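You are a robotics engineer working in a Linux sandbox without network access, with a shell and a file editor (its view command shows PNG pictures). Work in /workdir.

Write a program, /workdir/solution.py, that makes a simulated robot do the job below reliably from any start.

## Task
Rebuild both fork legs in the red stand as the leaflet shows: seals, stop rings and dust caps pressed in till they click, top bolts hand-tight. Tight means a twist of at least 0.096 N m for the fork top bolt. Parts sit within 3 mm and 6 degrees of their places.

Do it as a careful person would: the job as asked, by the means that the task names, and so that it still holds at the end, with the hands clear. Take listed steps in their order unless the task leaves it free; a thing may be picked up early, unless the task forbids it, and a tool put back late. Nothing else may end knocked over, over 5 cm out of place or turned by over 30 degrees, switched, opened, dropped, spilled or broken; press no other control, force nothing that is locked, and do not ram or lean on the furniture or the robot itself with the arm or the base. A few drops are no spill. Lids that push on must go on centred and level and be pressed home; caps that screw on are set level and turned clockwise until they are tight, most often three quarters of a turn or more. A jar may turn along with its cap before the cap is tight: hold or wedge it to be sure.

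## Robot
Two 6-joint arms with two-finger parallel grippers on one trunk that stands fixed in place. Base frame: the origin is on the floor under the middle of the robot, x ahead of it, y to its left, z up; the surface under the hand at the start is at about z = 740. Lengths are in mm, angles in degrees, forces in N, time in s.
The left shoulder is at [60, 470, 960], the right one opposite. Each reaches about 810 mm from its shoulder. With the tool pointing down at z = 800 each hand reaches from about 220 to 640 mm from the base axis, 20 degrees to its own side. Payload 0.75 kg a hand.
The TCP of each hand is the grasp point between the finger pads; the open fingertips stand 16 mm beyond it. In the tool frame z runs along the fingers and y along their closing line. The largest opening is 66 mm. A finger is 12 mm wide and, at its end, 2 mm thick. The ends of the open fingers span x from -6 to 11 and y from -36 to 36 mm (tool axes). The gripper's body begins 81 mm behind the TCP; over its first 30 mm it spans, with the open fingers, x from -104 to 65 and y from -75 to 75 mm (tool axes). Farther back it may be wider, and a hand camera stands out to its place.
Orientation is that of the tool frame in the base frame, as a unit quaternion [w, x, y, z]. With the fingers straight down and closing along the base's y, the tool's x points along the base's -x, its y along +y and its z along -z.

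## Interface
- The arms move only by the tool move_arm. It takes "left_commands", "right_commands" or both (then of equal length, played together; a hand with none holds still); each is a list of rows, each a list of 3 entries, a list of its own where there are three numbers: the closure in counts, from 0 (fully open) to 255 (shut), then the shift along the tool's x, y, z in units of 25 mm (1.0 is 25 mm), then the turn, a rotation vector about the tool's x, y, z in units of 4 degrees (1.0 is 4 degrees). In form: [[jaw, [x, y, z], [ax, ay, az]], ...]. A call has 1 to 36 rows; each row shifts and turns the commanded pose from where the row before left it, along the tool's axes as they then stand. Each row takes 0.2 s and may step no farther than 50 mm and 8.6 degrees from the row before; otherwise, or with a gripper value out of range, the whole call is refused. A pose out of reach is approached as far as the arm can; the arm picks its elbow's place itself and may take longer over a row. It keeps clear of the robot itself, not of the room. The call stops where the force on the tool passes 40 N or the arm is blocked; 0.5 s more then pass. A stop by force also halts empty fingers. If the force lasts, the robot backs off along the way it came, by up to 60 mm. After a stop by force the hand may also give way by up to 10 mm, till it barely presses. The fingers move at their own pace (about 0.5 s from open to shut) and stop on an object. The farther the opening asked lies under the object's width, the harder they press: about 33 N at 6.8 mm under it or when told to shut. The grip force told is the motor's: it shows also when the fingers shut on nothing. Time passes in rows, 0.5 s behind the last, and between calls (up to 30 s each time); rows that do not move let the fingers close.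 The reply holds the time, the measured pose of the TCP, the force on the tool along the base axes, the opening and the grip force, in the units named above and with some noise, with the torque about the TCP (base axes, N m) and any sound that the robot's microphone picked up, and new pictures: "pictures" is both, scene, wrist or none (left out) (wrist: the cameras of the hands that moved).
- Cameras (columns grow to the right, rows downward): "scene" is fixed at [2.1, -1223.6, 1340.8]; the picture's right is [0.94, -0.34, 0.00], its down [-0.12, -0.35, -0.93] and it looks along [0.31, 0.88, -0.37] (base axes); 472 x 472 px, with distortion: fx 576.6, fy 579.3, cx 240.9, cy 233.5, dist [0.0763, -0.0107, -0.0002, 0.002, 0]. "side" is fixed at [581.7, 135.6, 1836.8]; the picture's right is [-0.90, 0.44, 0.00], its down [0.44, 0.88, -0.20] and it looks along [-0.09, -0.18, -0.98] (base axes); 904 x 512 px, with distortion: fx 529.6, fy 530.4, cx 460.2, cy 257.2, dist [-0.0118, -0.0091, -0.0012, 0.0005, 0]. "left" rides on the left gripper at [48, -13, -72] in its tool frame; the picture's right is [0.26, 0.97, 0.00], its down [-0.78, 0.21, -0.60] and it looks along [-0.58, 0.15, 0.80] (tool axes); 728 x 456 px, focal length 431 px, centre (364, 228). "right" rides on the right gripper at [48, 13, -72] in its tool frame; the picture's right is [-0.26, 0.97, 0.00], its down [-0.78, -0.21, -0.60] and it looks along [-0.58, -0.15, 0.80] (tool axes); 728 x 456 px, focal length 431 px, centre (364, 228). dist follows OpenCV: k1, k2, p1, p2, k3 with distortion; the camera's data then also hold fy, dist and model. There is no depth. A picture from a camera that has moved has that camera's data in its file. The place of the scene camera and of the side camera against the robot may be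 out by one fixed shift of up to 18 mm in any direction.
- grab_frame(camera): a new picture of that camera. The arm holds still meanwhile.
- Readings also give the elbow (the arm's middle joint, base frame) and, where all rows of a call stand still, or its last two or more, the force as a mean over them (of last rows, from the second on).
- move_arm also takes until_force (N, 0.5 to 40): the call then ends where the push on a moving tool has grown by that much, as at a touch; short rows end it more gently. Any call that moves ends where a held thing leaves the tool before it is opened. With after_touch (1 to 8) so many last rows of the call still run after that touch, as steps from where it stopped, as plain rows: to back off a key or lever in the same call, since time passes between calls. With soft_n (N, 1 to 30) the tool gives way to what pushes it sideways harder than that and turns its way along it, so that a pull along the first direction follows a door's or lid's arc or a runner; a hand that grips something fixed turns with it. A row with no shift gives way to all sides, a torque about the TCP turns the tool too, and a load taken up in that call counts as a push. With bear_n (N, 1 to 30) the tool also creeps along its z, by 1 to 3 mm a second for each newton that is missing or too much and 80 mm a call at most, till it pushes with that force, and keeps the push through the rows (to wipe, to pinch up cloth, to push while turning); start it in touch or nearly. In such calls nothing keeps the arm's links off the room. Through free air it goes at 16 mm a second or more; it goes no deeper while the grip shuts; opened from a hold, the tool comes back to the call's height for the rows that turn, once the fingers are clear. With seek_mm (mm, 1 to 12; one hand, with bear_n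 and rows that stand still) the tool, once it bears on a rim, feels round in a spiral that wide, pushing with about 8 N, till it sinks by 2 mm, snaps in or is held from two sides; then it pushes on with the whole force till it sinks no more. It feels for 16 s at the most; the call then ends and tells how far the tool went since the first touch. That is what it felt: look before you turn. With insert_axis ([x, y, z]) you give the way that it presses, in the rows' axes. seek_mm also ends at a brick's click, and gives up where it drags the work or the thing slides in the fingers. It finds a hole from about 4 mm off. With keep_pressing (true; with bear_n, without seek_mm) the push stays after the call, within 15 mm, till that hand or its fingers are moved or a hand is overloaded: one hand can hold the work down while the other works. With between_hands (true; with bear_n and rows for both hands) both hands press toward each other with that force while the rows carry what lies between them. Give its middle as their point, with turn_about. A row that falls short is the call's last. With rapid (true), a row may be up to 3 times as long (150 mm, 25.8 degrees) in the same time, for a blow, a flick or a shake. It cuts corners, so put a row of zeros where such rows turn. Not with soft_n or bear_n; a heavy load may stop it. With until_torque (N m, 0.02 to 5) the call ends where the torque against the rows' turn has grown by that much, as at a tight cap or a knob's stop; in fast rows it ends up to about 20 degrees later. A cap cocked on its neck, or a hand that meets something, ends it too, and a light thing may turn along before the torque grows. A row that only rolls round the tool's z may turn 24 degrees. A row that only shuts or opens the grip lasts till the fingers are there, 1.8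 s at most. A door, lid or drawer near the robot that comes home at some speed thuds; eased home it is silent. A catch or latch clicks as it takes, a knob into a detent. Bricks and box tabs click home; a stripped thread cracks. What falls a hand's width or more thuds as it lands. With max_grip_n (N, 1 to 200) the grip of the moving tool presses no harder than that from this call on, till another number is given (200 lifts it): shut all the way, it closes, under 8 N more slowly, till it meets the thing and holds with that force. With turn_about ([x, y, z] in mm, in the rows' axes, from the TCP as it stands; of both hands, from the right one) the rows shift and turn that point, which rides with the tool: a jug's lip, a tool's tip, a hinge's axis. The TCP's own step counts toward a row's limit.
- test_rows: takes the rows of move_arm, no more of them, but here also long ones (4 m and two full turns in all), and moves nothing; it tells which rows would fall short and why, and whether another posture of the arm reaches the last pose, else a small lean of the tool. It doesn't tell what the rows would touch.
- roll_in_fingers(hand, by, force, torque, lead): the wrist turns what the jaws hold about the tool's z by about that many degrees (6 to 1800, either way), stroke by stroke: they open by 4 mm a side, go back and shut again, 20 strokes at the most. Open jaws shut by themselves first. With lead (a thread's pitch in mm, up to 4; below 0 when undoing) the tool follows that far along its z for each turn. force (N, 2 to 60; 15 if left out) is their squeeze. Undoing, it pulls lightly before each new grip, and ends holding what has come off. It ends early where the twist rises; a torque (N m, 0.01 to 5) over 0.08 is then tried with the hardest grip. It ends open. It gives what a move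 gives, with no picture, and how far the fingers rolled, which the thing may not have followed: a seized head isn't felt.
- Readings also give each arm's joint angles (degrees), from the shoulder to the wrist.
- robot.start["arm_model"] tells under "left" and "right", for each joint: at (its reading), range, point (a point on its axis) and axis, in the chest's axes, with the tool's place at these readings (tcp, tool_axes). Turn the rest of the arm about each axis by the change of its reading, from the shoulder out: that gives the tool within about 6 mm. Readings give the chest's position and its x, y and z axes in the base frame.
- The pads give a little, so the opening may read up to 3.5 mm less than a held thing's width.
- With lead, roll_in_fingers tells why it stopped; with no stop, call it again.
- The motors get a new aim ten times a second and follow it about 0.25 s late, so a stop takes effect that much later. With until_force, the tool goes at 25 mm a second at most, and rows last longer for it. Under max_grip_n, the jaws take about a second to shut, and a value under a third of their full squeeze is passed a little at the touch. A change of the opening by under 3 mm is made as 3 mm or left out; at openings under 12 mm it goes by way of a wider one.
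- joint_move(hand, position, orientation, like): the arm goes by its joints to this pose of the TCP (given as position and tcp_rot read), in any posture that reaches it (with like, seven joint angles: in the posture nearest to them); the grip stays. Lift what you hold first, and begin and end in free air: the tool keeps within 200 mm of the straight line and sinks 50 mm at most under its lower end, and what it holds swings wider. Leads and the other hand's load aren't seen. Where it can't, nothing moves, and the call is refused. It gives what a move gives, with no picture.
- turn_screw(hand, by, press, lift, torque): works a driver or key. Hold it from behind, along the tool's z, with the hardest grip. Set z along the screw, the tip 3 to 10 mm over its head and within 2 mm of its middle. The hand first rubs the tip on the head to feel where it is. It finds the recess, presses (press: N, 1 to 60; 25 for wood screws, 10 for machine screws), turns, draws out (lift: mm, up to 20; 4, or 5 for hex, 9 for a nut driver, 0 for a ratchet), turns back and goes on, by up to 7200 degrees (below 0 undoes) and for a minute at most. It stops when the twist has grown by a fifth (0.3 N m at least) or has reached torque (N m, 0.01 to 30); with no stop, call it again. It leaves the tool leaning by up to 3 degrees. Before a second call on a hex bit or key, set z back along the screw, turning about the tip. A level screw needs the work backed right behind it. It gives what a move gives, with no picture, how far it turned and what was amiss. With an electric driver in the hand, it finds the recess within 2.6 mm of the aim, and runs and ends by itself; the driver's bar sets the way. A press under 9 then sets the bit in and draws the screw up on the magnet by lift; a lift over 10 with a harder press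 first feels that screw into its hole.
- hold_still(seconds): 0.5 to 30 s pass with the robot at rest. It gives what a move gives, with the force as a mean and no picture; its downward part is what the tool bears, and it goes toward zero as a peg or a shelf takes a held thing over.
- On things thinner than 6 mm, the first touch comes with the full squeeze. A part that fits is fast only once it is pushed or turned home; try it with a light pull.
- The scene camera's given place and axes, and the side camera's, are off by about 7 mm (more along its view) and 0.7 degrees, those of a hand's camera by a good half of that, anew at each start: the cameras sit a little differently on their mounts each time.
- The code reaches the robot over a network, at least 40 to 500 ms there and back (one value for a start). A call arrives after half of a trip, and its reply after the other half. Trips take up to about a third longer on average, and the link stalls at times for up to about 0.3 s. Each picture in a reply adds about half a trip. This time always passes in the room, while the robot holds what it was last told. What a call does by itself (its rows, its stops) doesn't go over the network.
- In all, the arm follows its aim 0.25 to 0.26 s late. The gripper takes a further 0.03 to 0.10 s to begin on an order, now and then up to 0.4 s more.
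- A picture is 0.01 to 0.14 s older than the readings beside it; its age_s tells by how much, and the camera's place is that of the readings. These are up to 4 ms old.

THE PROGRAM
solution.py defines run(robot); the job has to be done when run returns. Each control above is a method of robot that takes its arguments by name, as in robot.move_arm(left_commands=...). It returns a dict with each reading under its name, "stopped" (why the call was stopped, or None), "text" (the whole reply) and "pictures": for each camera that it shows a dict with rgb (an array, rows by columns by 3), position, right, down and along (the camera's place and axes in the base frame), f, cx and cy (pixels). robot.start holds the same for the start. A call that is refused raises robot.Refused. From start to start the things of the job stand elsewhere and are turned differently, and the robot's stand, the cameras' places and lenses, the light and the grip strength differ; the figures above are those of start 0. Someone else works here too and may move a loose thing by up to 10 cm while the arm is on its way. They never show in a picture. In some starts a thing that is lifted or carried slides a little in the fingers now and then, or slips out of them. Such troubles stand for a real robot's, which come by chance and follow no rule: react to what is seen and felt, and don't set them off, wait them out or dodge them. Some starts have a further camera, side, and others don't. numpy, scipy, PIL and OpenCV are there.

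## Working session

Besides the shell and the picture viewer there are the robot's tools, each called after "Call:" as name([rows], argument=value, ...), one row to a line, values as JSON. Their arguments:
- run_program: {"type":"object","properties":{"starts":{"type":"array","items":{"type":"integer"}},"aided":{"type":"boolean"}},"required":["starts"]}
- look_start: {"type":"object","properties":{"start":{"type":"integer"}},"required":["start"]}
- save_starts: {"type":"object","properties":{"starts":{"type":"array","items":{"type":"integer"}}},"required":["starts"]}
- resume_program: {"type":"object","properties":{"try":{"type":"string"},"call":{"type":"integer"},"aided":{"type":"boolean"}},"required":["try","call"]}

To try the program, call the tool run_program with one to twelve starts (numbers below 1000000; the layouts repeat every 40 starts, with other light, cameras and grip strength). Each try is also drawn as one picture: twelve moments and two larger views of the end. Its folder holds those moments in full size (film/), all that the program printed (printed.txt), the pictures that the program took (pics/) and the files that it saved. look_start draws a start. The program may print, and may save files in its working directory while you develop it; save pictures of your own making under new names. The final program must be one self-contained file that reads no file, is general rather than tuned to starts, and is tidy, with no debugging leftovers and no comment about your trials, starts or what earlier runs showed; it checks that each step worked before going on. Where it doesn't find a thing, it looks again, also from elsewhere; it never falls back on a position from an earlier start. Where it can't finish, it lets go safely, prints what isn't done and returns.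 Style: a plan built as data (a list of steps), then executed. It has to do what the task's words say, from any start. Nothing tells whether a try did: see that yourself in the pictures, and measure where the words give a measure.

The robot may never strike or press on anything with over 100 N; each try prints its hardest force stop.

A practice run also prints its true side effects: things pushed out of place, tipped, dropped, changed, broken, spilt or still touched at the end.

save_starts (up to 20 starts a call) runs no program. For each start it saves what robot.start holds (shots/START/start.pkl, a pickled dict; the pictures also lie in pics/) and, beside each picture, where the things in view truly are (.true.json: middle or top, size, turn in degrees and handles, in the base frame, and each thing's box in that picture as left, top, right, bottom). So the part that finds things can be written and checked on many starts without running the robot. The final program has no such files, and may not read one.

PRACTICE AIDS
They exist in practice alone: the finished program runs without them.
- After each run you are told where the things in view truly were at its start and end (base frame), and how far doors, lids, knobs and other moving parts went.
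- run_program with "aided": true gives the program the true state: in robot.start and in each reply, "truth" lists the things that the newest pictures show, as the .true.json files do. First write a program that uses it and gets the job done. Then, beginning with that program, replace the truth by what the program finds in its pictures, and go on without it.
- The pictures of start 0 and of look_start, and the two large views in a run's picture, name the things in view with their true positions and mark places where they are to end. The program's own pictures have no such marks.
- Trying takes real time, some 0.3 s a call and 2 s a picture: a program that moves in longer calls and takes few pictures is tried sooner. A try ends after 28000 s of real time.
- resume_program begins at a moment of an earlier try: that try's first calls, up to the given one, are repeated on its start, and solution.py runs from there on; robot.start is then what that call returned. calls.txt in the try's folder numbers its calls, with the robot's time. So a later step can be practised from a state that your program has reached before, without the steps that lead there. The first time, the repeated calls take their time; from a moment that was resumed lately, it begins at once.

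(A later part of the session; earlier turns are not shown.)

```bash
cd /workdir; wc -l src/*.py; cat src/75_fitting.py
```

```text
   168 src/10_geometry.py
   101 src/15_shapes.py
    85 src/20_world.py
   430 src/30_arm.py
   245 src/40_vision.py
   157 src/50_calibration.py
   142 src/55_looking.py
   161 src/60_parts.py
   143 src/65_grasps.py
   287 src/70_fetching.py
   427 src/75_fitting.py
   142 src/78_screwing.py
    88 src/80_plan.py
  2576 total
# ---------------------------------------------------------------------------------------------------- fitting parts

@dataclass(frozen=True)
class Seat:
    """Where a part goes: through which mouth, and how high its middle is then.

    It hovers over the mouth till it is centred to within so many mm. Its tip enters to a first depth, helped by pushes
    if need be and at no more than a slant, and is then led on to a last one. The fingers stay over the mouth by a
    margin. A part that the grip makes oval is eased to a wider gap before it enters.
    """
    mouth: str
    height: float
    within: float
    entry: float
    depth: float = 0.0
    margin: float = 1.0
    pushes: tuple = ()
    hover: float = 3.0
    slant: float = 7.0
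    eased: float = 0.0


SEATS = {
    "washer": Seat("leg", 940.3, 0.8, 0, margin=0.3),
    "seal": Seat("leg", 948, 0.6, 5, margin=0, slant=17),
    "ring": Seat("leg", 954, 0.8, 0, margin=0.3),
    "driver": Seat("leg", 983, 0.8, 5, pushes=(6, 11), hover=4.5),
    "tube": Seat("leg", 936, 0.8, 20, 150, 7, (4, 8)),
    "cap": Seat("tube top", 965, 0.5, 6, 24, pushes=(2,), slant=10, eased=44.3),
    "damper": Seat("tube top", 856, 1.2, 12, 90, 1.5),
    "spring": Seat("tube top", 966, 0.8, 9, 60, 3, (2,)),
    "spacer": Seat("tube top", 1039, 0.6, 6, 12, 1.5, (2,)),
    "bolt": Seat("tube top", 1072, 0.6, 5.5, pushes=(2, 4)),
}
OUT_IN_THE_OPEN = ("driver", "tube", "cap", "bolt")
# Under which part's top the driver's face is led before it presses, as a depth under the leg's mouth.
DRIVING_DEPTH = {"seal": 9.0, "ring": 7.5}
FIRM_PUSH = (8, 13, 18, 22, 25, 28, 31, 33, 35, 36, 37)
CAP_TOP = 973.5
TAMPED, TAMPING_GAP = ("washer", "seal", "ring"), 22


def mouth_of(hand, kind):
    return SHAPES[SEATS[kind].mouth], frame(LEG[hand])


def tilt_of(part):
    return angle_between(part.pose[:3, 2] * np.sign(part.pose[2, 2]), Z)


def over_mouth(part):
    """How far the highest point of a part stands over its mouth."""
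    tilt = np.radians(tilt_of(part))
    return part.place[2] + part.shape.top * np.cos(tilt) + part.shape.radius * np.sin(tilt) - SHAPES[SEATS[part.kind].mouth].top


def sticks_out(part):
    """Whether a part at its mouth is caught there instead of being on the way to its seat."""
    if part.kind in ("driver", "tube", "bolt"):
        return part.kind == "driver" or part.place[2] > SEATS[part.kind].height + 4 or tilt_of(part) > 9
    return over_mouth(part) > {"washer": 0, "ring": 0, "seal": 2}.get(part.kind, 4)


class Fitter(Porter):
    """Puts the parts into the legs. Each leg is built by the arm on its side while the other one looks on."""

    def __init__(self, robot):
        super().__init__(robot)
        self.cap_height, self.clicks_before, self.anchored = {}, {}, {}

    def tip(self, arm):
        return carry(arm.held.pose, Z * arm.held.shape.bottom)

    def over(self, arm, height, aside=np.zeros(3)):
        """The tool's pose with the held part upright and its tip so high over the mouth, or as low as the fingers allow."""
        seat, part = SEATS[arm.held.kind], arm.pose @ arm.held.pose
        mouth = SHAPES[seat.mouth]
        upright = frame(LEG[arm.hand] + aside + Z * (mouth.top + height - arm.held.shape.bottom),
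                        turn_onto(part[:3, 2], Z) @ part[:3, :3])
        tool = upright @ inverse(arm.held.pose)
        fingers = carry(tool, finger_balls(arm.gap)[:, :3])
        above = fingers[norm((fingers - LEG[arm.hand])[:, :2]) < mouth.radius + 3, 2]
        return shifted(tool, Z * max(0.0, mouth.top + seat.margin - above.min(initial=np.inf)))

    def watch(self, arm, target):
        """Brings the other arm's camera to where it sees a target beside this arm. Gives the arms that can look."""
        watcher, (centres, radii) = arm.other, arm.balls(arm.q, loaded=False)

        def blocked(_, cameras):
            line = target + np.linspace(0.3, 1, 8)[:, None, None] * (cameras[:, :3, 3] - target)
            room = self.room.distance(line, [(arm.hand, "leg"), (arm.hand, "tube")]).min(0)
            hand = (cdist(line.reshape(-1, 3), centres[0]) - radii).min(1).reshape(line.shape[:2]).min(0)
            return 0.4 * np.maximum(25 - room, 0) + 0.4 * np.maximum(25 - hand, 0)

        return [arm, watcher] if self.face(watcher, target, (145, 185, 240), 22, blocked, 18) else [arm]

    def gauge(self, arms, afresh=False):
        """Measures the held part against the mouth. Tells whether it was seen well.

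        The mouth is found afresh only while the part is high over it and hides little. An onlooker that misses it is left out.
        """
        arm, mouth = arms[0], mouth_of(arms[0].hand, arms[0].held.kind)
        for looker in arms:
            looker.base = self.anchored.get(looker.hand, looker.base)
        views = self.look(*arms)
        if afresh:
            held = [(arm.held.shape, arm.pose @ arm.held.pose)]
            seen = [anchor(view, *mouth, held) or anchor(view, *mouth, held, 5.0) for view in views]
            if not any(seen):
                return False
            if not seen[-1]:
                del arms[1:], views[1:]
            self.anchored = {looker.hand: looker.base for looker in arms}
        if not self.find_in_hand(arm, views, [mouth]):
            return False
        tool = views[0].tool
        pose = fit_together(views, mouth, arm.held.shape, tool @ arm.held.pose, IN_HAND_SPREAD / 2, tool @ PINCH, squeeze_of(arm))
        arm.held.pose = inverse(views[0].tool) @ pose
        return True

    def bring_over(self, arm):
        """Carries the held part over its mouth. Gives the arms that can look at it there."""
        kind, shape = arm.held.kind, arm.held.shape
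        seat = SEATS[kind]
        top = SHAPES[seat.mouth].top
        poses = turned_about(frame(LEG[arm.hand] + Z * (top + 5 - shape.bottom)), np.arange(0, 360, 4)) @ inverse(arm.held.pose)
        sinking = min(5 + max(seat.entry, seat.depth), carry(poses[0], LOWEST_CORNER[180])[2] - top - seat.margin - 5)
        stages = [poses, shifted(poses, Z * 22), shifted(poses, -Z * max(sinking, 0))]
        cost = pose_costs(arm, stages, release_gap(kind), fingers=-1)
        if kind == "bolt":
            cost = cost + np.minimum(np.roll(cost, 9), 12)
        if np.isinf(cost.min()):
            self.put_aside(arm)
            raise Trouble("the %s sits in the hand so that it cannot be put in" % kind)
        joints = [arm.joints_for(poses[cost.argmin()]) for poses in stages]
        self.park(arm.other)
        if not arm.travel_to_any([joints[1]]):
            raise Trouble("the %s hand cannot get over the leg" % arm.hand)
        self.anchored = {}
        arm.claims = joints + [arm.joints_for(drawn_back(stages[2][cost.argmin()], 45))]
        arms = self.watch(arm, LEG[arm.hand] + Z * (top + 5))
        arm.claims = []
        return arms

    def centre(self, arms, aside):
        """Measures and corrects till a dip of the shoulder alone would bring the held part into the middle of the mouth."""
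        arm = arms[0]
        seat, lean = SEATS[arm.held.kind], np.clip(80 / arm.held.shape.length, 0.7, 2.0)
        for attempt in range(6):
            arm.settle(self.over(arm, 0, aside), self.tip(arm), 0.65 * seat.within, lean, 6, hover=(seat.hover, seat.hover + 6))
            if self.gauge(arms):
                goal = self.over(arm, 0, aside)
                miss = arm.miss(goal, self.tip(arm), after_dip=True)
                if (norm(miss[:2]) < seat.within * (1 + attempt / 4) and norm(miss[3:]) < 2 * lean
                        and seat.hover - 2 < self.short_of(arm, goal) < seat.hover + 8):
                    return True
        return False

    def short_of(self, arm, goal):
        return arm.above(goal, self.tip(arm))

    def enter(self, arms, leeway):
        """Dips the centred part into the mouth, or down onto it. Tells whether it has got there."""
        arm, seat = arms[0], SEATS[arms[0].held.kind]
        goal = self.over(arm, -seat.entry)
        if seat.eased > arm.gap + 1:
            arm.dip(self.tip(arm), self.short_of(arm, self.over(arm, 0.3)))
            arm.set_gap(seat.eased, 2)
        arm.dip(self.tip(arm), self.short_of(arm, self.over(arm, -min(seat.entry + 0.5, 7) if seat.entry else 0.3)))
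        if seat.entry > 7:
            arm.glide(goal, 2.5, touching=True)
        for _ in range(0 if seat.entry > 7 else 1 if seat.entry else 2):
            if self.short_of(arm, goal) > 0.8:
                arm.dip(self.tip(arm), min((2 if seat.entry else 1) * self.short_of(arm, goal), 4))
        for force in seat.pushes:
            if self.short_of(arm, goal) > 2:
                arm.push(self.tip(arm), [force])
        seen = self.gauge(arms)
        tip = carry(arm.pose, self.tip(arm)) - LEG[arm.hand] - Z * SHAPES[seat.mouth].top
        upright = angle_between((arm.pose @ arm.held.pose)[:3, 2], Z) < seat.slant
        if not seat.entry:
            return norm(tip[:2]) < 2 * seat.within + leeway + 0.5 * (not seen) and upright
        return norm(tip[:2]) < 3 and -tip[2] > 0.55 * seat.entry and upright

    def lower(self, arm):
        """Leads the part that has entered farther down, as long as it follows."""
        depth = SEATS[arm.held.kind].depth
        for stage in np.linspace(0, depth, 1 + int(np.ceil(depth / 40)))[1:]:
            goal = self.over(arm, -stage)
            if arm.glide(goal, 2.0 if depth < 20 else 5.0, touching=True) or self.short_of(arm, goal) > 10:
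                return

    def lead_in(self, arm):
        """Leads the held part into its mouth as far as the fingers can follow, or else puts it aside. Tells which."""
        kind, arms = arm.held.kind, self.bring_over(arm)
        seat = SEATS[kind]
        for attempt in range(3 if kind == "driver" else 5):
            if not (self.gauge(arms, afresh=True) or self.gauge(arms, afresh=True)):
                arm.shunned.append(arm.q)
                break
            arm.glide(self.over(arm, seat.hover + 4), 5)
            self.gauge(arms)
            aside = (attempt > 2) * 0.7 * about(2, 180 * attempt) @ unit(arm.pose[:3, 2] * [1, 1, 0])
            if self.centre(arms, aside) and self.enter(arms, 0.2 * attempt):
                self.lower(arm)
                return True
            if seat.eased:
                arm.set_gap(HANDLING[kind].gap, 2)
            self.lift_out(arm, 22)
        self.put_aside(arm)
        return False

    def lift_out(self, arm, height):
        """Raises the held part till its tip is so high over the mouth."""
        top = SHAPES[SEATS[arm.held.kind].mouth].top
        depth = top - carry(arm.pose, self.tip(arm))[2]
        arm.rise(max(depth + height, 2), 5, guided=depth > 12)

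    def put_in(self, hand, kind):
        arm = self.arms[hand]
        self.clicks_before.setdefault((hand, kind), arm.clicks)
        if (hand, kind) in self.fitted:
            return
        self.fetch(arm, kind, LEG[hand] + Z * (SHAPES[SEATS[kind].mouth].top + 5 - SHAPES[kind].bottom))
        if not self.lead_in(arm):
            raise Trouble("the %s does not go into its mouth" % kind)
        if kind == "bolt":
            self.start_thread(arm)
        arm.lost = self.let_go(arm)
        self.trace(arm)
        if (hand, kind) not in self.fitted:
            raise Trouble("the %s has not gone into its place" % kind)

    # -- checking

    def trace(self, arm):
        """Finds out what has become of a part that has left the hand. If it left at its mouth and lies nowhere, it is inside."""
        part = arm.lost
        self.room.parts = [other for other in self.room.parts if other.kind != part.kind or norm(other.place - part.place) > 15]
        at_mouth = norm((part.place - LEG[arm.hand])[:2]) < 30 and part.place[2] > RIM - 30
        if not (at_mouth and self.inspect(arm, part)):
            missing = self.missing(part.kind)
            self.search(part.kind, part.place)
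            if at_mouth and part.kind not in OUT_IN_THE_OPEN and self.missing(part.kind) == missing:
                self.fitted.add((arm.hand, part.kind))
        arm.lost = None

    def doubt(self, hand, kind, why):
        """Takes a part for lost at its seat, so that it is looked for again."""
        self.fitted.discard((hand, kind))
        self.arms[hand].lost = Part(kind, frame(LEG[hand] + Z * max(SEATS[kind].height, SHAPES[SEATS[kind].mouth].top)))
        raise Trouble(why)

    def inspect(self, arm, part, tamped=False):
        """Looks for a part at its mouth. Tells whether it has been found, be it in its place or caught on the way."""
        hand, kind, leg = arm.hand, part.kind, LEG[arm.hand]
        mouth = mouth_of(hand, "cap" if kind == "tube" else kind)
        if kind == "tube":
            self.room.columns[hand, "tube"] = (leg, 13, TUBE_TOP)
        self.room.parts.append(part)
        views = self.views_of(arm, leg + Z * mouth[0].top, 35 if kind in OUT_IN_THE_OPEN else 60)
        self.room.parts.remove(part)
        seen = [anchor(view, *mouth) for view in views]
        if kind == "tube":
            if any(seen):
                self.fitted.add((hand, kind))
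                return True
            del self.room.columns[hand, "tube"]
        if kind == "cap":
            return self.find_cap(arm, views) or self.find_perched_cap(arm, views)
        found, sureness = self.find_on_mouth(views, part, mouth)
        if sureness > SURE and sticks_out(found):
            if kind in TAMPED and not tamped and self.tamp(arm, found):
                return self.inspect(arm, found, tamped=True)
            if kind != "seal" or norm(found.place - leg - Z * (RIM - 6)) > 10:
                self.room.parts.append(found)
                return True
        if kind in ("damper", "spring"):
            placed = carry(part.pose, Z * part.shape.bottom)[2] < TUBE_TOP - 8
        elif sureness > SURE:
            placed = norm((found.place - leg)[:2]) < 4
        else:
            pose = frame(leg + Z * SEATS[kind].height)
            found, sureness = refit(views[:1], kind, pose, [mouth], 1.0, 2.0)
            placed = kind not in ("driver", "tube") and sureness > 0.3 and norm(found.place - pose[:3, 3]) < 5
        if placed:
            self.fitted.add((hand, kind))
            if kind == "bolt":
                self.room.columns[hand, "tube"] = (leg, 13, TUBE_TOP + 19)
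        return placed

    def views_of(self, arm, target, dip):
        """Fresh views of a target: from the arm's own best vantage, and from the other arm if that looks on."""
        self.face(arm, target, (135, 175, 230), dip, room=18)
        return self.look(*[arm, arm.other][:1 + (np.abs(arm.other.q - PARKED).max() > 8)])

    @staticmethod
    def find_on_mouth(views, part, mouth):
        """The best fit of a part on a mouth, near where it left the hand, and its sureness."""
        tilts = [(0, 0)] + [(tilt, way) for tilt in (15, 30) for way in range(0, 360, 45) if part.shape.length < 70]
        upright = turn_onto(part.pose[:3, 2], Z) @ part.pose[:3, :3] if part.shape.length < 70 else part.pose[:3, :3]
        guesses = [frame(part.place - Z * sunk, about(2, way) @ about(1, tilt) @ about(2, -way) @ upright)
                   for sunk in (0, 4, 8) for tilt, way in tilts]
        alike = np.array([likeness(views, part.kind, guess, [mouth]) for guess in guesses])
        fits = [refit(views, part.kind, guesses[k], [mouth], 2.5, 8.0, (20, 8, 4, 2)) for k in np.argsort(-alike)[:3]]
        return max(fits, key=lambda fit: fit[1])

    def find_cap(self, arm, views):
        """Looks how far the dust cap has slid down the tube. Tells whether it is on the tube at all."""
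        leg = LEG[arm.hand]
        view = self.views_of(arm, leg + Z * (CAP_TOP + 12), 25)[0]
        bodies = [LEGS[HANDS.index(arm.hand)], (SHAPES["tube"], frame(leg + Z * SEATS["tube"].height))]
        anchor(view, *bodies[0], [(SHAPES["cap"], frame(leg + Z * SEATS["cap"].height)), bodies[1]])
        guesses = [frame(leg + Z * height) for height in np.arange(SEATS["cap"].height, TUBE_TOP + 10, 4)]
        alike = [likeness(views + [view], "cap", guess, bodies) for guess in guesses]
        cap, sureness = refit(views + [view], "cap", guesses[np.argmax(alike)], bodies, 1.0, 3.0)
        if sureness < SEEN or cap.place[2] > TUBE_TOP - 8:
            return False
        self.fitted.add((arm.hand, "cap"))
        self.cap_height[arm.hand] = cap.place[2]
        self.room.columns[arm.hand, "cap"] = (leg, 20, cap.place[2] + cap.shape.top)
        return True

    def find_perched_cap(self, arm, views):
        """Tells whether the dust cap is caught on the tube's top, from where it can be taken up anew."""
        perched = Part("cap", frame(LEG[arm.hand] + Z * (TUBE_TOP + 8)))
        cap, sureness = self.find_on_mouth(views, perched, mouth_of(arm.hand, "cap"))
        if sureness > 0.42:
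            self.room.parts.append(cap)
        return sureness > 0.42

    # -- pressing

    def clicked(self, hand, kind):
        return self.arms[hand].clicks > self.clicks_before[hand, kind]

    def tamp(self, arm, part):
        """Levels a part that is caught on the leg's mouth under the lower edges of both fingers. Tells whether they reach it."""
        way = grasp(70, 180, 0, 22)
        poses = turned_about(frame(LEG[arm.hand] + Z * RIM), np.arange(0, 360, 5)) @ way
        cost = pose_costs(arm, [shifted(poses, Z * 3), shifted(poses, Z * 45)], TAMPING_GAP, fingers=-2)
        goal, point = poses[cost.argmin()], inverse(way)[:3, 3]
        high = over_mouth(part) + 3
        self.park(arm.other)
        arm.jaw = jaw_for(TAMPING_GAP)
        self.room.parts.append(part)
        there = np.isfinite(cost.min()) and arm.travel_to_any([arm.joints_for(shifted(goal, Z * (high + 22)))])
        self.room.parts.remove(part)
        if not there:
            return False
        anchor(self.look(arm)[0], *mouth_of(arm.hand, part.kind), [(part.shape, part.pose)])
        arm.glide(shifted(goal, Z * (high + 4)), 5)
        arm.settle(goal, point, 0.6, 2.0, 6, hover=(high, high + 8))
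        self.bear_down(arm, shifted(goal, -Z), point, 4.0, 5.0)
        arm.glide(shifted(goal, Z * (high + 22)), 5, touching=True)
        return True

    @staticmethod
    def bear_down(arm, goal, point, step, lag):
        """Dips a point of the tool toward a goal step by step, till it is there or stays behind by more than a lag."""
        wanted = arm.above(goal, point)
        while arm.above(goal, point) > 0.5 and arm.above(goal, point) - wanted < lag:
            wanted = min(wanted, arm.above(goal, point)) - step
            if arm.dip(point, arm.above(goal, point) - wanted):
                return

    def drive_home(self, hand, kind):
        """Presses the part in the leg's mouth home with the driver."""
        arm = self.arms[hand]
        if not self.clicked(hand, kind):
            self.fetch(arm, "driver", LEG[hand] + Z * (RIM + 35))
            if self.lead_in(arm):
                for _ in range(3):
                    arm.glide(self.over(arm, -DRIVING_DEPTH[kind]), 1.5, touching=True)
                    stopped = not self.clicked(hand, kind) and arm.push(self.tip(arm), FIRM_PUSH)
                    if not stopped or self.short_of(arm, self.over(arm, 0)) > -2:
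                        break
                self.lift_out(arm, 28)
        elif not arm.held and self.driver_home is not None:
            self.fetch(arm, "driver", self.driver_home[:3, 3])
        if arm.held:
            self.put_aside(arm)
        if not self.clicked(hand, kind):
            self.doubt(hand, kind, "the %s does not click" % kind)

    def press_cap(self, hand, kind):
        """Presses the dust cap home with the fingertips on both sides of the tube."""
        if self.clicked(hand, kind):
            return
        arm, ways = self.arms[hand], list(itertools.product(range(42, 70, 4), (0, 180)))
        raised = max(0.0, self.cap_height[hand] - SEATS[kind].height)
        grasps = np.array([grasp(tilt, roll, 0, 0) for tilt, roll in ways])
        goals = turned_about(frame(LEG[hand] + Z * CAP_TOP), np.arange(0, 360, 6))[None] @ grasps[:, None]
        highs = shifted(goals, Z * (raised + 8))
        before = shifted(self.before(highs), Z * 8)
        cost = pose_costs(arm, [shifted(goals, Z * 8), highs, before], 46, [(hand, "cap")],
                          given=np.array([[((tilt - 55) / 10) ** 2 + 3 * (roll == 0)] for tilt, roll in ways]))
        best = np.unravel_index(cost.argmin(), cost.shape)
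        goal, corner = goals[best], LOWEST_CORNER[ways[best[0]][1]]
        self.park(arm.other)
        arm.jaw = jaw_for(46)
        if np.isinf(cost.min()) or not arm.travel_to_any([arm.joints_for(before[best])]):
            raise Trouble("the %s hand cannot reach the dust cap" % hand)
        for _ in range(2):
            anchor(self.look(arm)[0], SHAPES["capped leg" if raised < 3 else "leg"], frame(LEG[hand]))
            arm.glide(highs[best])
        arm.set_gap(29.5, 2)
        for height in np.arange(raised - 4, 7, -10):
            if arm.glide(shifted(goal, Z * height), 3, touching=True) or arm.above(goal, corner) > height + 8:
                break
        else:
            arm.settle(goal, corner, 0.7, 1.5, 6, hover=(3, 10))
            arm.dip(corner, arm.above(goal, corner) + 2)
            if not self.clicked(hand, kind):
                arm.push(corner, FIRM_PUSH[:7])
        arm.glide(shifted(arm.pose, Z * 10), 4, touching=True)
        arm.set_gap(46, 2)
        arm.glide(self.before(arm.pose), 10, touching=True)
        if not self.clicked(hand, kind):
            self.doubt(hand, kind, "the dust cap does not click")
        if self.find_cap(arm, []) and self.cap_height[hand] > SEATS[kind].height + 4:
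            self.clicks_before[hand, kind] = arm.clicks
            raise Trouble("the dust cap is not home")

    @staticmethod
    def before(poses):
        return shifted(poses, -50 * unit(poses[..., :3, 2] * [1, 1, 0]))
```

```bash
cd /workdir; cat src/70_fetching.py
```

```text
# ---------------------------------------------------------------------------------------------------- fetching parts

STOCK = dict({kind: 2 for kind in HANDLING}, driver=1)
SURE, SEEN = 0.6, 0.45
SURE_OF = {"ring": 0.45, "damper": 0.52, "spring": 0.55, "spacer": 0.68}
TABLE_LOW, TABLE_HIGH = np.array([230.0, -620]), np.array([760.0, 530])
PINCH = frame([2.0, 0, 8])
PAD_GIVE = 0.35
SKEWS, RELAY_COST = (0, 20, -20, 40, -40), 9.0
IN_HAND_SPREAD = np.array([2.0, 0.5, 2.0, 1.0, 6.0, 1.0])
# How far a part is tipped and how high it is over the floor when it is let go, from the best way to the last resort.
RELEASES = ((0, 0), (7, 0), (14, 1), (24, 4), (40, 15))


def squeeze_of(arm):
    """How the fingers, whose pads give a little, make a held rubber ring oval, as a stretch of its own frame."""
    if not HANDLING[arm.held.kind].gap:
        return np.eye(3)
    across = unit(arm.held.pose[1, :3] * [1, 1, 0])
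    width = arm.gap + PAD_GIVE * arm.grip_force
    return np.eye(3) - max(0.0, 1 - width / (2 * arm.held.shape.radius)) * np.outer(across, across)


class Porter(Crew):
    """Knows where the loose parts lie, and takes them up and puts them down."""

    def __init__(self, robot):
        super().__init__(robot)
        self.fitted, self.driver_home = set(), None

    def missing(self, kind):
        held = [arm.held for arm in self.arms.values() if arm.held]
        return (STOCK[kind] - sum(part.kind == kind for part in self.room.parts + held)
                - sum((hand, kind) in self.fitted for hand in HANDS))

    def note(self, fits):
        """Notes the surest of some sightings (part, by how much it is surer than need be), as far as parts are missing."""
        for part, surplus in sorted(fits, key=lambda fit: -fit[1]):
            if surplus > 0 and self.missing(part.kind) > 0 and not taken(part.place, self.room.parts):
                self.room.parts.append(part)

    def census(self, views, kinds, low=TABLE_LOW, high=TABLE_HIGH):
        """Notes the missing parts of these kinds that the views show, at their homes or anywhere else."""
        for home in self.room.homes:
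            if home.kind in kinds and not taken(home.place, self.room.parts):
                others = bodies_near(home.place, self.room.parts)
                part, sureness = refit(best_views(views, home.pose, others), home.kind, home.pose, others, 1.0, 0.5)
                self.note([(Part(home.kind, home.pose) if norm(part.place - home.place) < 2.5 else part, sureness - SEEN)])
        self.note([(part, sureness - SURE_OF.get(kind, SURE)) for kind in kinds if self.missing(kind) > 0
                   for part, sureness in spot(views, kind, low, high, self.room.parts)])

    def take_stock(self):
        """Finds the kit and all its loose parts."""
        views = [view for arm in self.arms.values() for view in self.survey(arm)]
        self.room.parts = [part for part in self.room.parts if part.place[2] > RIM - 30]
        self.census(views, STOCK)
        for kind in STOCK:
            self.search(kind)

    def search(self, kind, around=None):
        """Looks for the missing parts of a kind, first round a place and then all over the table."""
        cells = floor_cells(TABLE_LOW + 30, TABLE_HIGH - 30)
        apart = norm((cells - (DRIVER_HOME if around is None else around))[:, :2])
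        for radius, distance in ((125, 270), (300, 320), (900, 360))[2 * (around is None):]:
            for arm in sorted(self.arms.values(), key=lambda arm: norm(cells[apart.argmin()] - arm.base)):
                own = cells[(apart < radius) & (cells[:, 1] * SIDE[arm.hand] > -70)]
                if self.missing(kind) <= 0 or len(own) < 10:
                    continue
                self.park(arm.other)
                self.unanchor(arm)
                views, margin = [], 25 + SHAPES[kind].top
                for view in self.sweep(arm, own, distance):
                    views.append(view)
                    self.census(views, [kind], own[:, :2].min(0) - margin, own[:, :2].max(0) + margin)
                    if self.missing(kind) <= 0:
                        break

    def sight(self, arm, part):
        """Looks at a part from near by and corrects its pose. A part that is not there any more counts as lost."""
        view, = self.look(arm)
        others = bodies_near(part.place, [other for other in self.room.parts if other is not part])
        if view.shows(carry(part.pose, circle(part.shape.radius / 2)), others).mean() < 0.25 and part.kind != "tube":
            return
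        level = abs(part.pose[2, 2]) > 0.996 or (abs(part.pose[2, 2]) < 0.02 and part.kind in HOLDERS)
        found, sureness = refit([view], part.kind, part.pose, others, 2.0, 0.7 if level else 4.0, (26, 9, 4, 2))
        if sureness < SEEN:
            self.mislay(arm, part, "the %s is not where it was" % part.kind)
        part.pose = found.pose

    def mislay(self, arm, part, why):
        """Takes a loose part for lost, so that it is looked for anew."""
        self.room.parts.remove(part)
        arm.lost = part
        raise Trouble(why)

    def approach(self, arm, part, wish):
        """Brings the open hand before a part and looks at it. Gives the best pick, if there is one."""
        for attempt in range(5):
            pick, expected = plan_pick(arm, part, wish), part.pose
            if np.isinf(pick.cost):
                return None
            arm.jaw = jaw_for(pick.gap)
            arm.shunned.append(arm.joints_for(part.pose @ pick.grasp))
            if arm.travel_to_any([arm.joints_for(drawn_back(part.pose @ pick.grasp, ENTRY))]):
                self.sight(arm, part)
                knuckle = carry(pick.grasp, -Z * 22)
                if norm(carry(part.pose, knuckle) - carry(expected, knuckle)) < 4 + 2 * attempt:
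                    return pick
                arm.shunned.pop()
        return None

    def take(self, arm, part, wish):
        """Picks a part up in the best way, which is shunned from then on if it fails. Tells whether there is a way at all."""
        self.park(arm.other)
        self.unanchor(arm)
        pick = self.approach(arm, part, wish)
        if pick is None:
            return False
        arm.glide(drawn_back(part.pose @ pick.grasp, HOVER), 12)
        self.sight(arm, part)
        goal = part.pose @ pick.grasp
        tips = carry(goal, finger_balls(pick.gap)[:, :3])
        grazing = self.room.distance(tips, [part] + [(hand, part.kind) for hand in HANDS]).min() < 1.0
        goal = shifted(goal, Z * 2 * grazing)
        arm.glide(shifted(drawn_back(goal, 1), Z), 7)
        arm.settle(goal, PINCH[:3, 3], 0.8, 1.2, 10, height=0.6)
        if grazing:
            arm.dip(PINCH[:3, 3], 4)
        self.grip(arm, part)
        arm.rise(45)
        self.find_in_hand(arm, self.look(arm))
        arm.shunned.pop()
        self.room.homes = [home for home in self.room.homes if norm(home.place - part.place) > 10]
        return True

    def grip(self, arm, part):
        """Shuts the fingers on a part, which draws its axis into their middle plane."""
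        handling, pose = HANDLING[part.kind], inverse(arm.pose) @ part.pose
        if handling.either_end and pose[2, 2] > 0:
            pose = pose @ UPSIDE_DOWN
        if part.kind == "driver" and self.driver_home is None:
            self.driver_home = part.pose if part.pose[2, 2] > 0.99 else frame(DRIVER_HOME)
        middle, axis = pose[:3, 3], pose[:3, 2]
        pinched = middle + axis * ((PINCH[:3, 3] - middle) @ axis)
        straight = frame(pinched * [1, 0, 1], turn_onto(axis, axis * [1, 0, 1]))
        self.room.parts.remove(part)
        arm.held = Part(part.kind, straight @ shifted(pose, -pinched))
        if handling.gap:
            arm.set_gap(handling.width + 1.5, 2, max_grip_n=handling.force)
        arm.set_gap(handling.gap, 3, max_grip_n=handling.force)
        if arm.gap > handling.width if handling.gap else not arm.feels_held():
            arm.lose()

    def find_in_hand(self, arm, views, others=()):
        """Measures how the held part sits in the fingers, also when it has swung or slid in them. Tells whether it is seen."""
        kind, tool = arm.held.kind, views[0].tool
        pivot = tool @ PINCH

        def fitted(guess):
            pose, share, count = fit_body(views, arm.held.shape, guess, IN_HAND_SPREAD, pivot, others, (25, 8, 4, 2),
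                                          squeeze_of(arm))
            return (0.6 * share + 0.4 * likeness(views, kind, pose, others)) * (count > 15), share, pose

        sureness, share, pose = fitted(tool @ arm.held.pose)
        if sureness < 0.62:
            guesses = [shifted(pivot @ frame(np.zeros(3), about(1, swing)) @ inverse(PINCH) @ arm.held.pose, -Z * slide)
                       for slide in (0, 5, 10) for swing in (0, 7, -7, 15, -15, 28, -28) if slide or swing]
            guesses.sort(key=lambda guess: -likeness(views, kind, guess, others))
            best = max(map(fitted, guesses[:2]), key=lambda fit: fit[0])
            if best[0] > max(0.55 if others else 0.42, sureness + 0.08) and best[1] > share:
                sureness, _, pose = best
        if not arm.feels_held() and (sureness < 0.4 or not HANDLING[kind].gap):
            arm.lose()
        if sureness > 0.35:
            arm.held.pose = inverse(tool) @ pose
        return sureness > 0.35

    def let_go(self, arm):
        """Opens the fingers and takes the hand away. Gives the part as it was at that moment."""
        part, arm.held = Part(arm.held.kind, arm.pose @ arm.held.pose), None
        arm.set_gap(release_gap(part.kind), 2)
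        self.room.parts.append(part)
        arm.clear_off()
        return part

    def rests(self, arm, kind):
        """Poses in which a part can be laid aside on an arm's half of the tray: in its holder, or where there is most room."""
        if kind in HOLDERS and not taken(holder_pose(kind, arm.hand)[:3, 3], self.room.parts):
            return [holder_pose(kind, arm.hand)]
        cells = floor_cells((320, 40), (540, 340)) * [1, SIDE[arm.hand], 1]
        around = np.array([circle(radius, 0, 20) for radius in range(0, 70, 5)])
        room = np.cumprod((self.room.distance(cells[:, None, None] + around) > 5.5).all(2), 1).sum(1)
        spots = [cells[np.argmax(room - norm(cells[:, :2] - [x, y * SIDE[arm.hand]]) / 40)] for x, y in ((420, 250), (340, 70))]
        return [shifted(pose, np.r_[spot[:2], TRAY]) for spot in spots for pose in attitudes(kind) if pose[2, 2] > -0.5]

    def shared_rests(self, arm, kind):
        """Upright poses on the strip of table in front of the tray, which both arms reach."""
        shape = SHAPES[kind]
        spots = [np.array([TRAY_LOW[0] - shape.radius - 2, y * SIDE[arm.hand], TABLE]) for y in (60, 110) if shape.length < 30]
        return [frame(spot - Z * shape.bottom) for spot in spots
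                if not any(taken(point, self.room.parts) for point in spot + circle(shape.radius + 8))]

    @staticmethod
    def leant(arm, poses, lean):
        """Poses of the held part, tipped so that the fingers point more steeply down, and no lower than they were."""
        tools = poses @ inverse(arm.held.pose)
        headings = about(2, np.degrees(np.arctan2(tools[..., 1, 2], tools[..., 0, 2])))
        tipped = frame(poses[..., :3, 3], headings @ about(1, lean) @ np.swapaxes(headings, -1, -2) @ poses[..., :3, :3])
        outline = carry(inverse(arm.held.pose), arm.load[:, :3])
        sunk = (poses[..., 2, :3] @ outline.T).min(-1) - (tipped[..., 2, :3] @ outline.T).min(-1)
        return shifted(tipped, Z * np.maximum(sunk, 0)[..., None])

    def set_down(self, arm, rests):
        """Puts the held part down at the handiest of some poses, tipped only if it must be, and looks whether it stays."""
        kind, angles = arm.held.kind, np.arange(-180, 180, 6)
        self.park(arm.other)
        self.unanchor(arm)
        resting = np.array([turned_about(rest, angles) for rest in rests]).reshape(-1, 4, 4)
        given = np.tile(np.abs(angles) / 4 * (kind == "driver"), len(rests)) + 3 * (resting[:, 2, 2] < 0.5)
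        poses = np.array([shifted(self.leant(arm, resting, lean), Z * drop) for lean, drop in RELEASES])
        tools = poses @ inverse(arm.held.pose)
        cost = pose_costs(arm, [tools, shifted(tools, Z * 45)], release_gap(kind), [(hand, kind) for hand in HANDS if kind in THIN],
                          -4.0, given=given + np.sum(RELEASES, 1)[:, None])
        if np.isinf(cost.min()):
            raise Trouble("the %s hand finds no way to put the %s down" % (arm.hand, kind))
        best = np.unravel_index(cost.argmin(), cost.shape)
        if not arm.travel_to_any([arm.joints_for(shifted(tools[best], Z * 45))]):
            raise Trouble("the %s hand cannot get to where it would put the %s down" % (arm.hand, kind))
        self.find_in_hand(arm, self.look(arm))
        goal = poses[best] @ inverse(arm.held.pose)
        arm.glide(shifted(goal, Z * 6))
        arm.settle(goal, arm.held.place, 1.0, 1.5, 5, hover=(2.5, 9))
        for _ in range(2):
            if arm.above(goal, arm.held.place) > 1.5:
                arm.dip(arm.held.place, arm.above(goal, arm.held.place) + 1)
        part = self.let_go(arm)
        part.pose = resting[best[1]]
        self.room.homes.append(Part(kind, part.pose))
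        self.sight(arm, part)

    def put_aside(self, arm):
        """Puts the driver back where it stood, and any other part where it can be taken up anew."""
        if arm.held.kind == "driver":
            self.set_down(arm, [self.driver_home])
            self.driver_home = None
        else:
            self.set_down(arm, self.rests(arm, arm.held.kind))

    def relays(self, arm, part, wish):
        """The ways to move a part, with either hand and in any grasp, to where the arm can take it as it wishes."""
        grasps = grasps_of(part.kind, ALL_TILTS)[0]
        rests = self.rests(arm, part.kind) + self.shared_rests(arm, part.kind)
        handy = np.array([plan_pick(arm, Part(part.kind, rest), wish).cost for rest in rests])
        skews = SKEWS if part.shape.length < 30 and abs(part.pose[2, 2]) < 0.5 else SKEWS[:1]
        for porter in (arm, arm.other):
            reach = [plan_pick(porter, part, Wish(grasps, np.zeros(len(grasps)), skew)).cost for skew in skews]
            for k in np.flatnonzero(np.isfinite(handy + min(reach))):
                carrying = Wish(grasps, set_down_costs(porter, part.kind, grasps, rests[k]), skews[np.argmin(reach)])
                yield handy[k] + plan_pick(porter, part, carrying).cost + RELAY_COST, porter, carrying, rests[k]

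    def make_handy(self, arm, part, wish):
        """Moves a part to a better place first where that costs less than to take it as it lies. Gives the part."""
        direct = plan_pick(arm, part, wish).cost
        if np.isinf(direct) or (part.shape.length < 30 and direct > wish.costs.min() + 2 * RELAY_COST):
            for cost, porter, carrying, rest in sorted(self.relays(arm, part, wish), key=lambda relay: relay[0])[:4]:
                if cost < direct and self.take(porter, part, carrying):
                    self.set_down(porter, [rest])
                    return self.room.parts[-1]
        return part

    def fetch(self, arm, kind, spot):
        """Takes up a part so that the arm can then hold it upright at a spot."""
        for hand in self.arms.values():
            if hand.held and (hand is not arm or hand.held.kind != kind):
                self.put_aside(hand)
        if arm.held:
            return
        grasps, costs = grasps_of(kind)
        wish = Wish(grasps, costs + set_down_costs(arm, kind, grasps_of(kind, swung=True)[0], frame(spot)))
        if not any(part.kind == kind for part in self.room.parts):
            self.search(kind)
        parts = [part for part in self.room.parts if part.kind == kind]
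        if not parts:
            raise Trouble("no %s is to be seen" % kind)
        part = self.make_handy(arm, max(parts, key=lambda part: part.place[1] * SIDE[arm.hand] + 1000 * (part.place[2] > 900)), wish)
        if not self.take(arm, part, wish):
            self.mislay(arm, part, "the %s hand finds no way to take the %s" % (arm.hand, kind))
```

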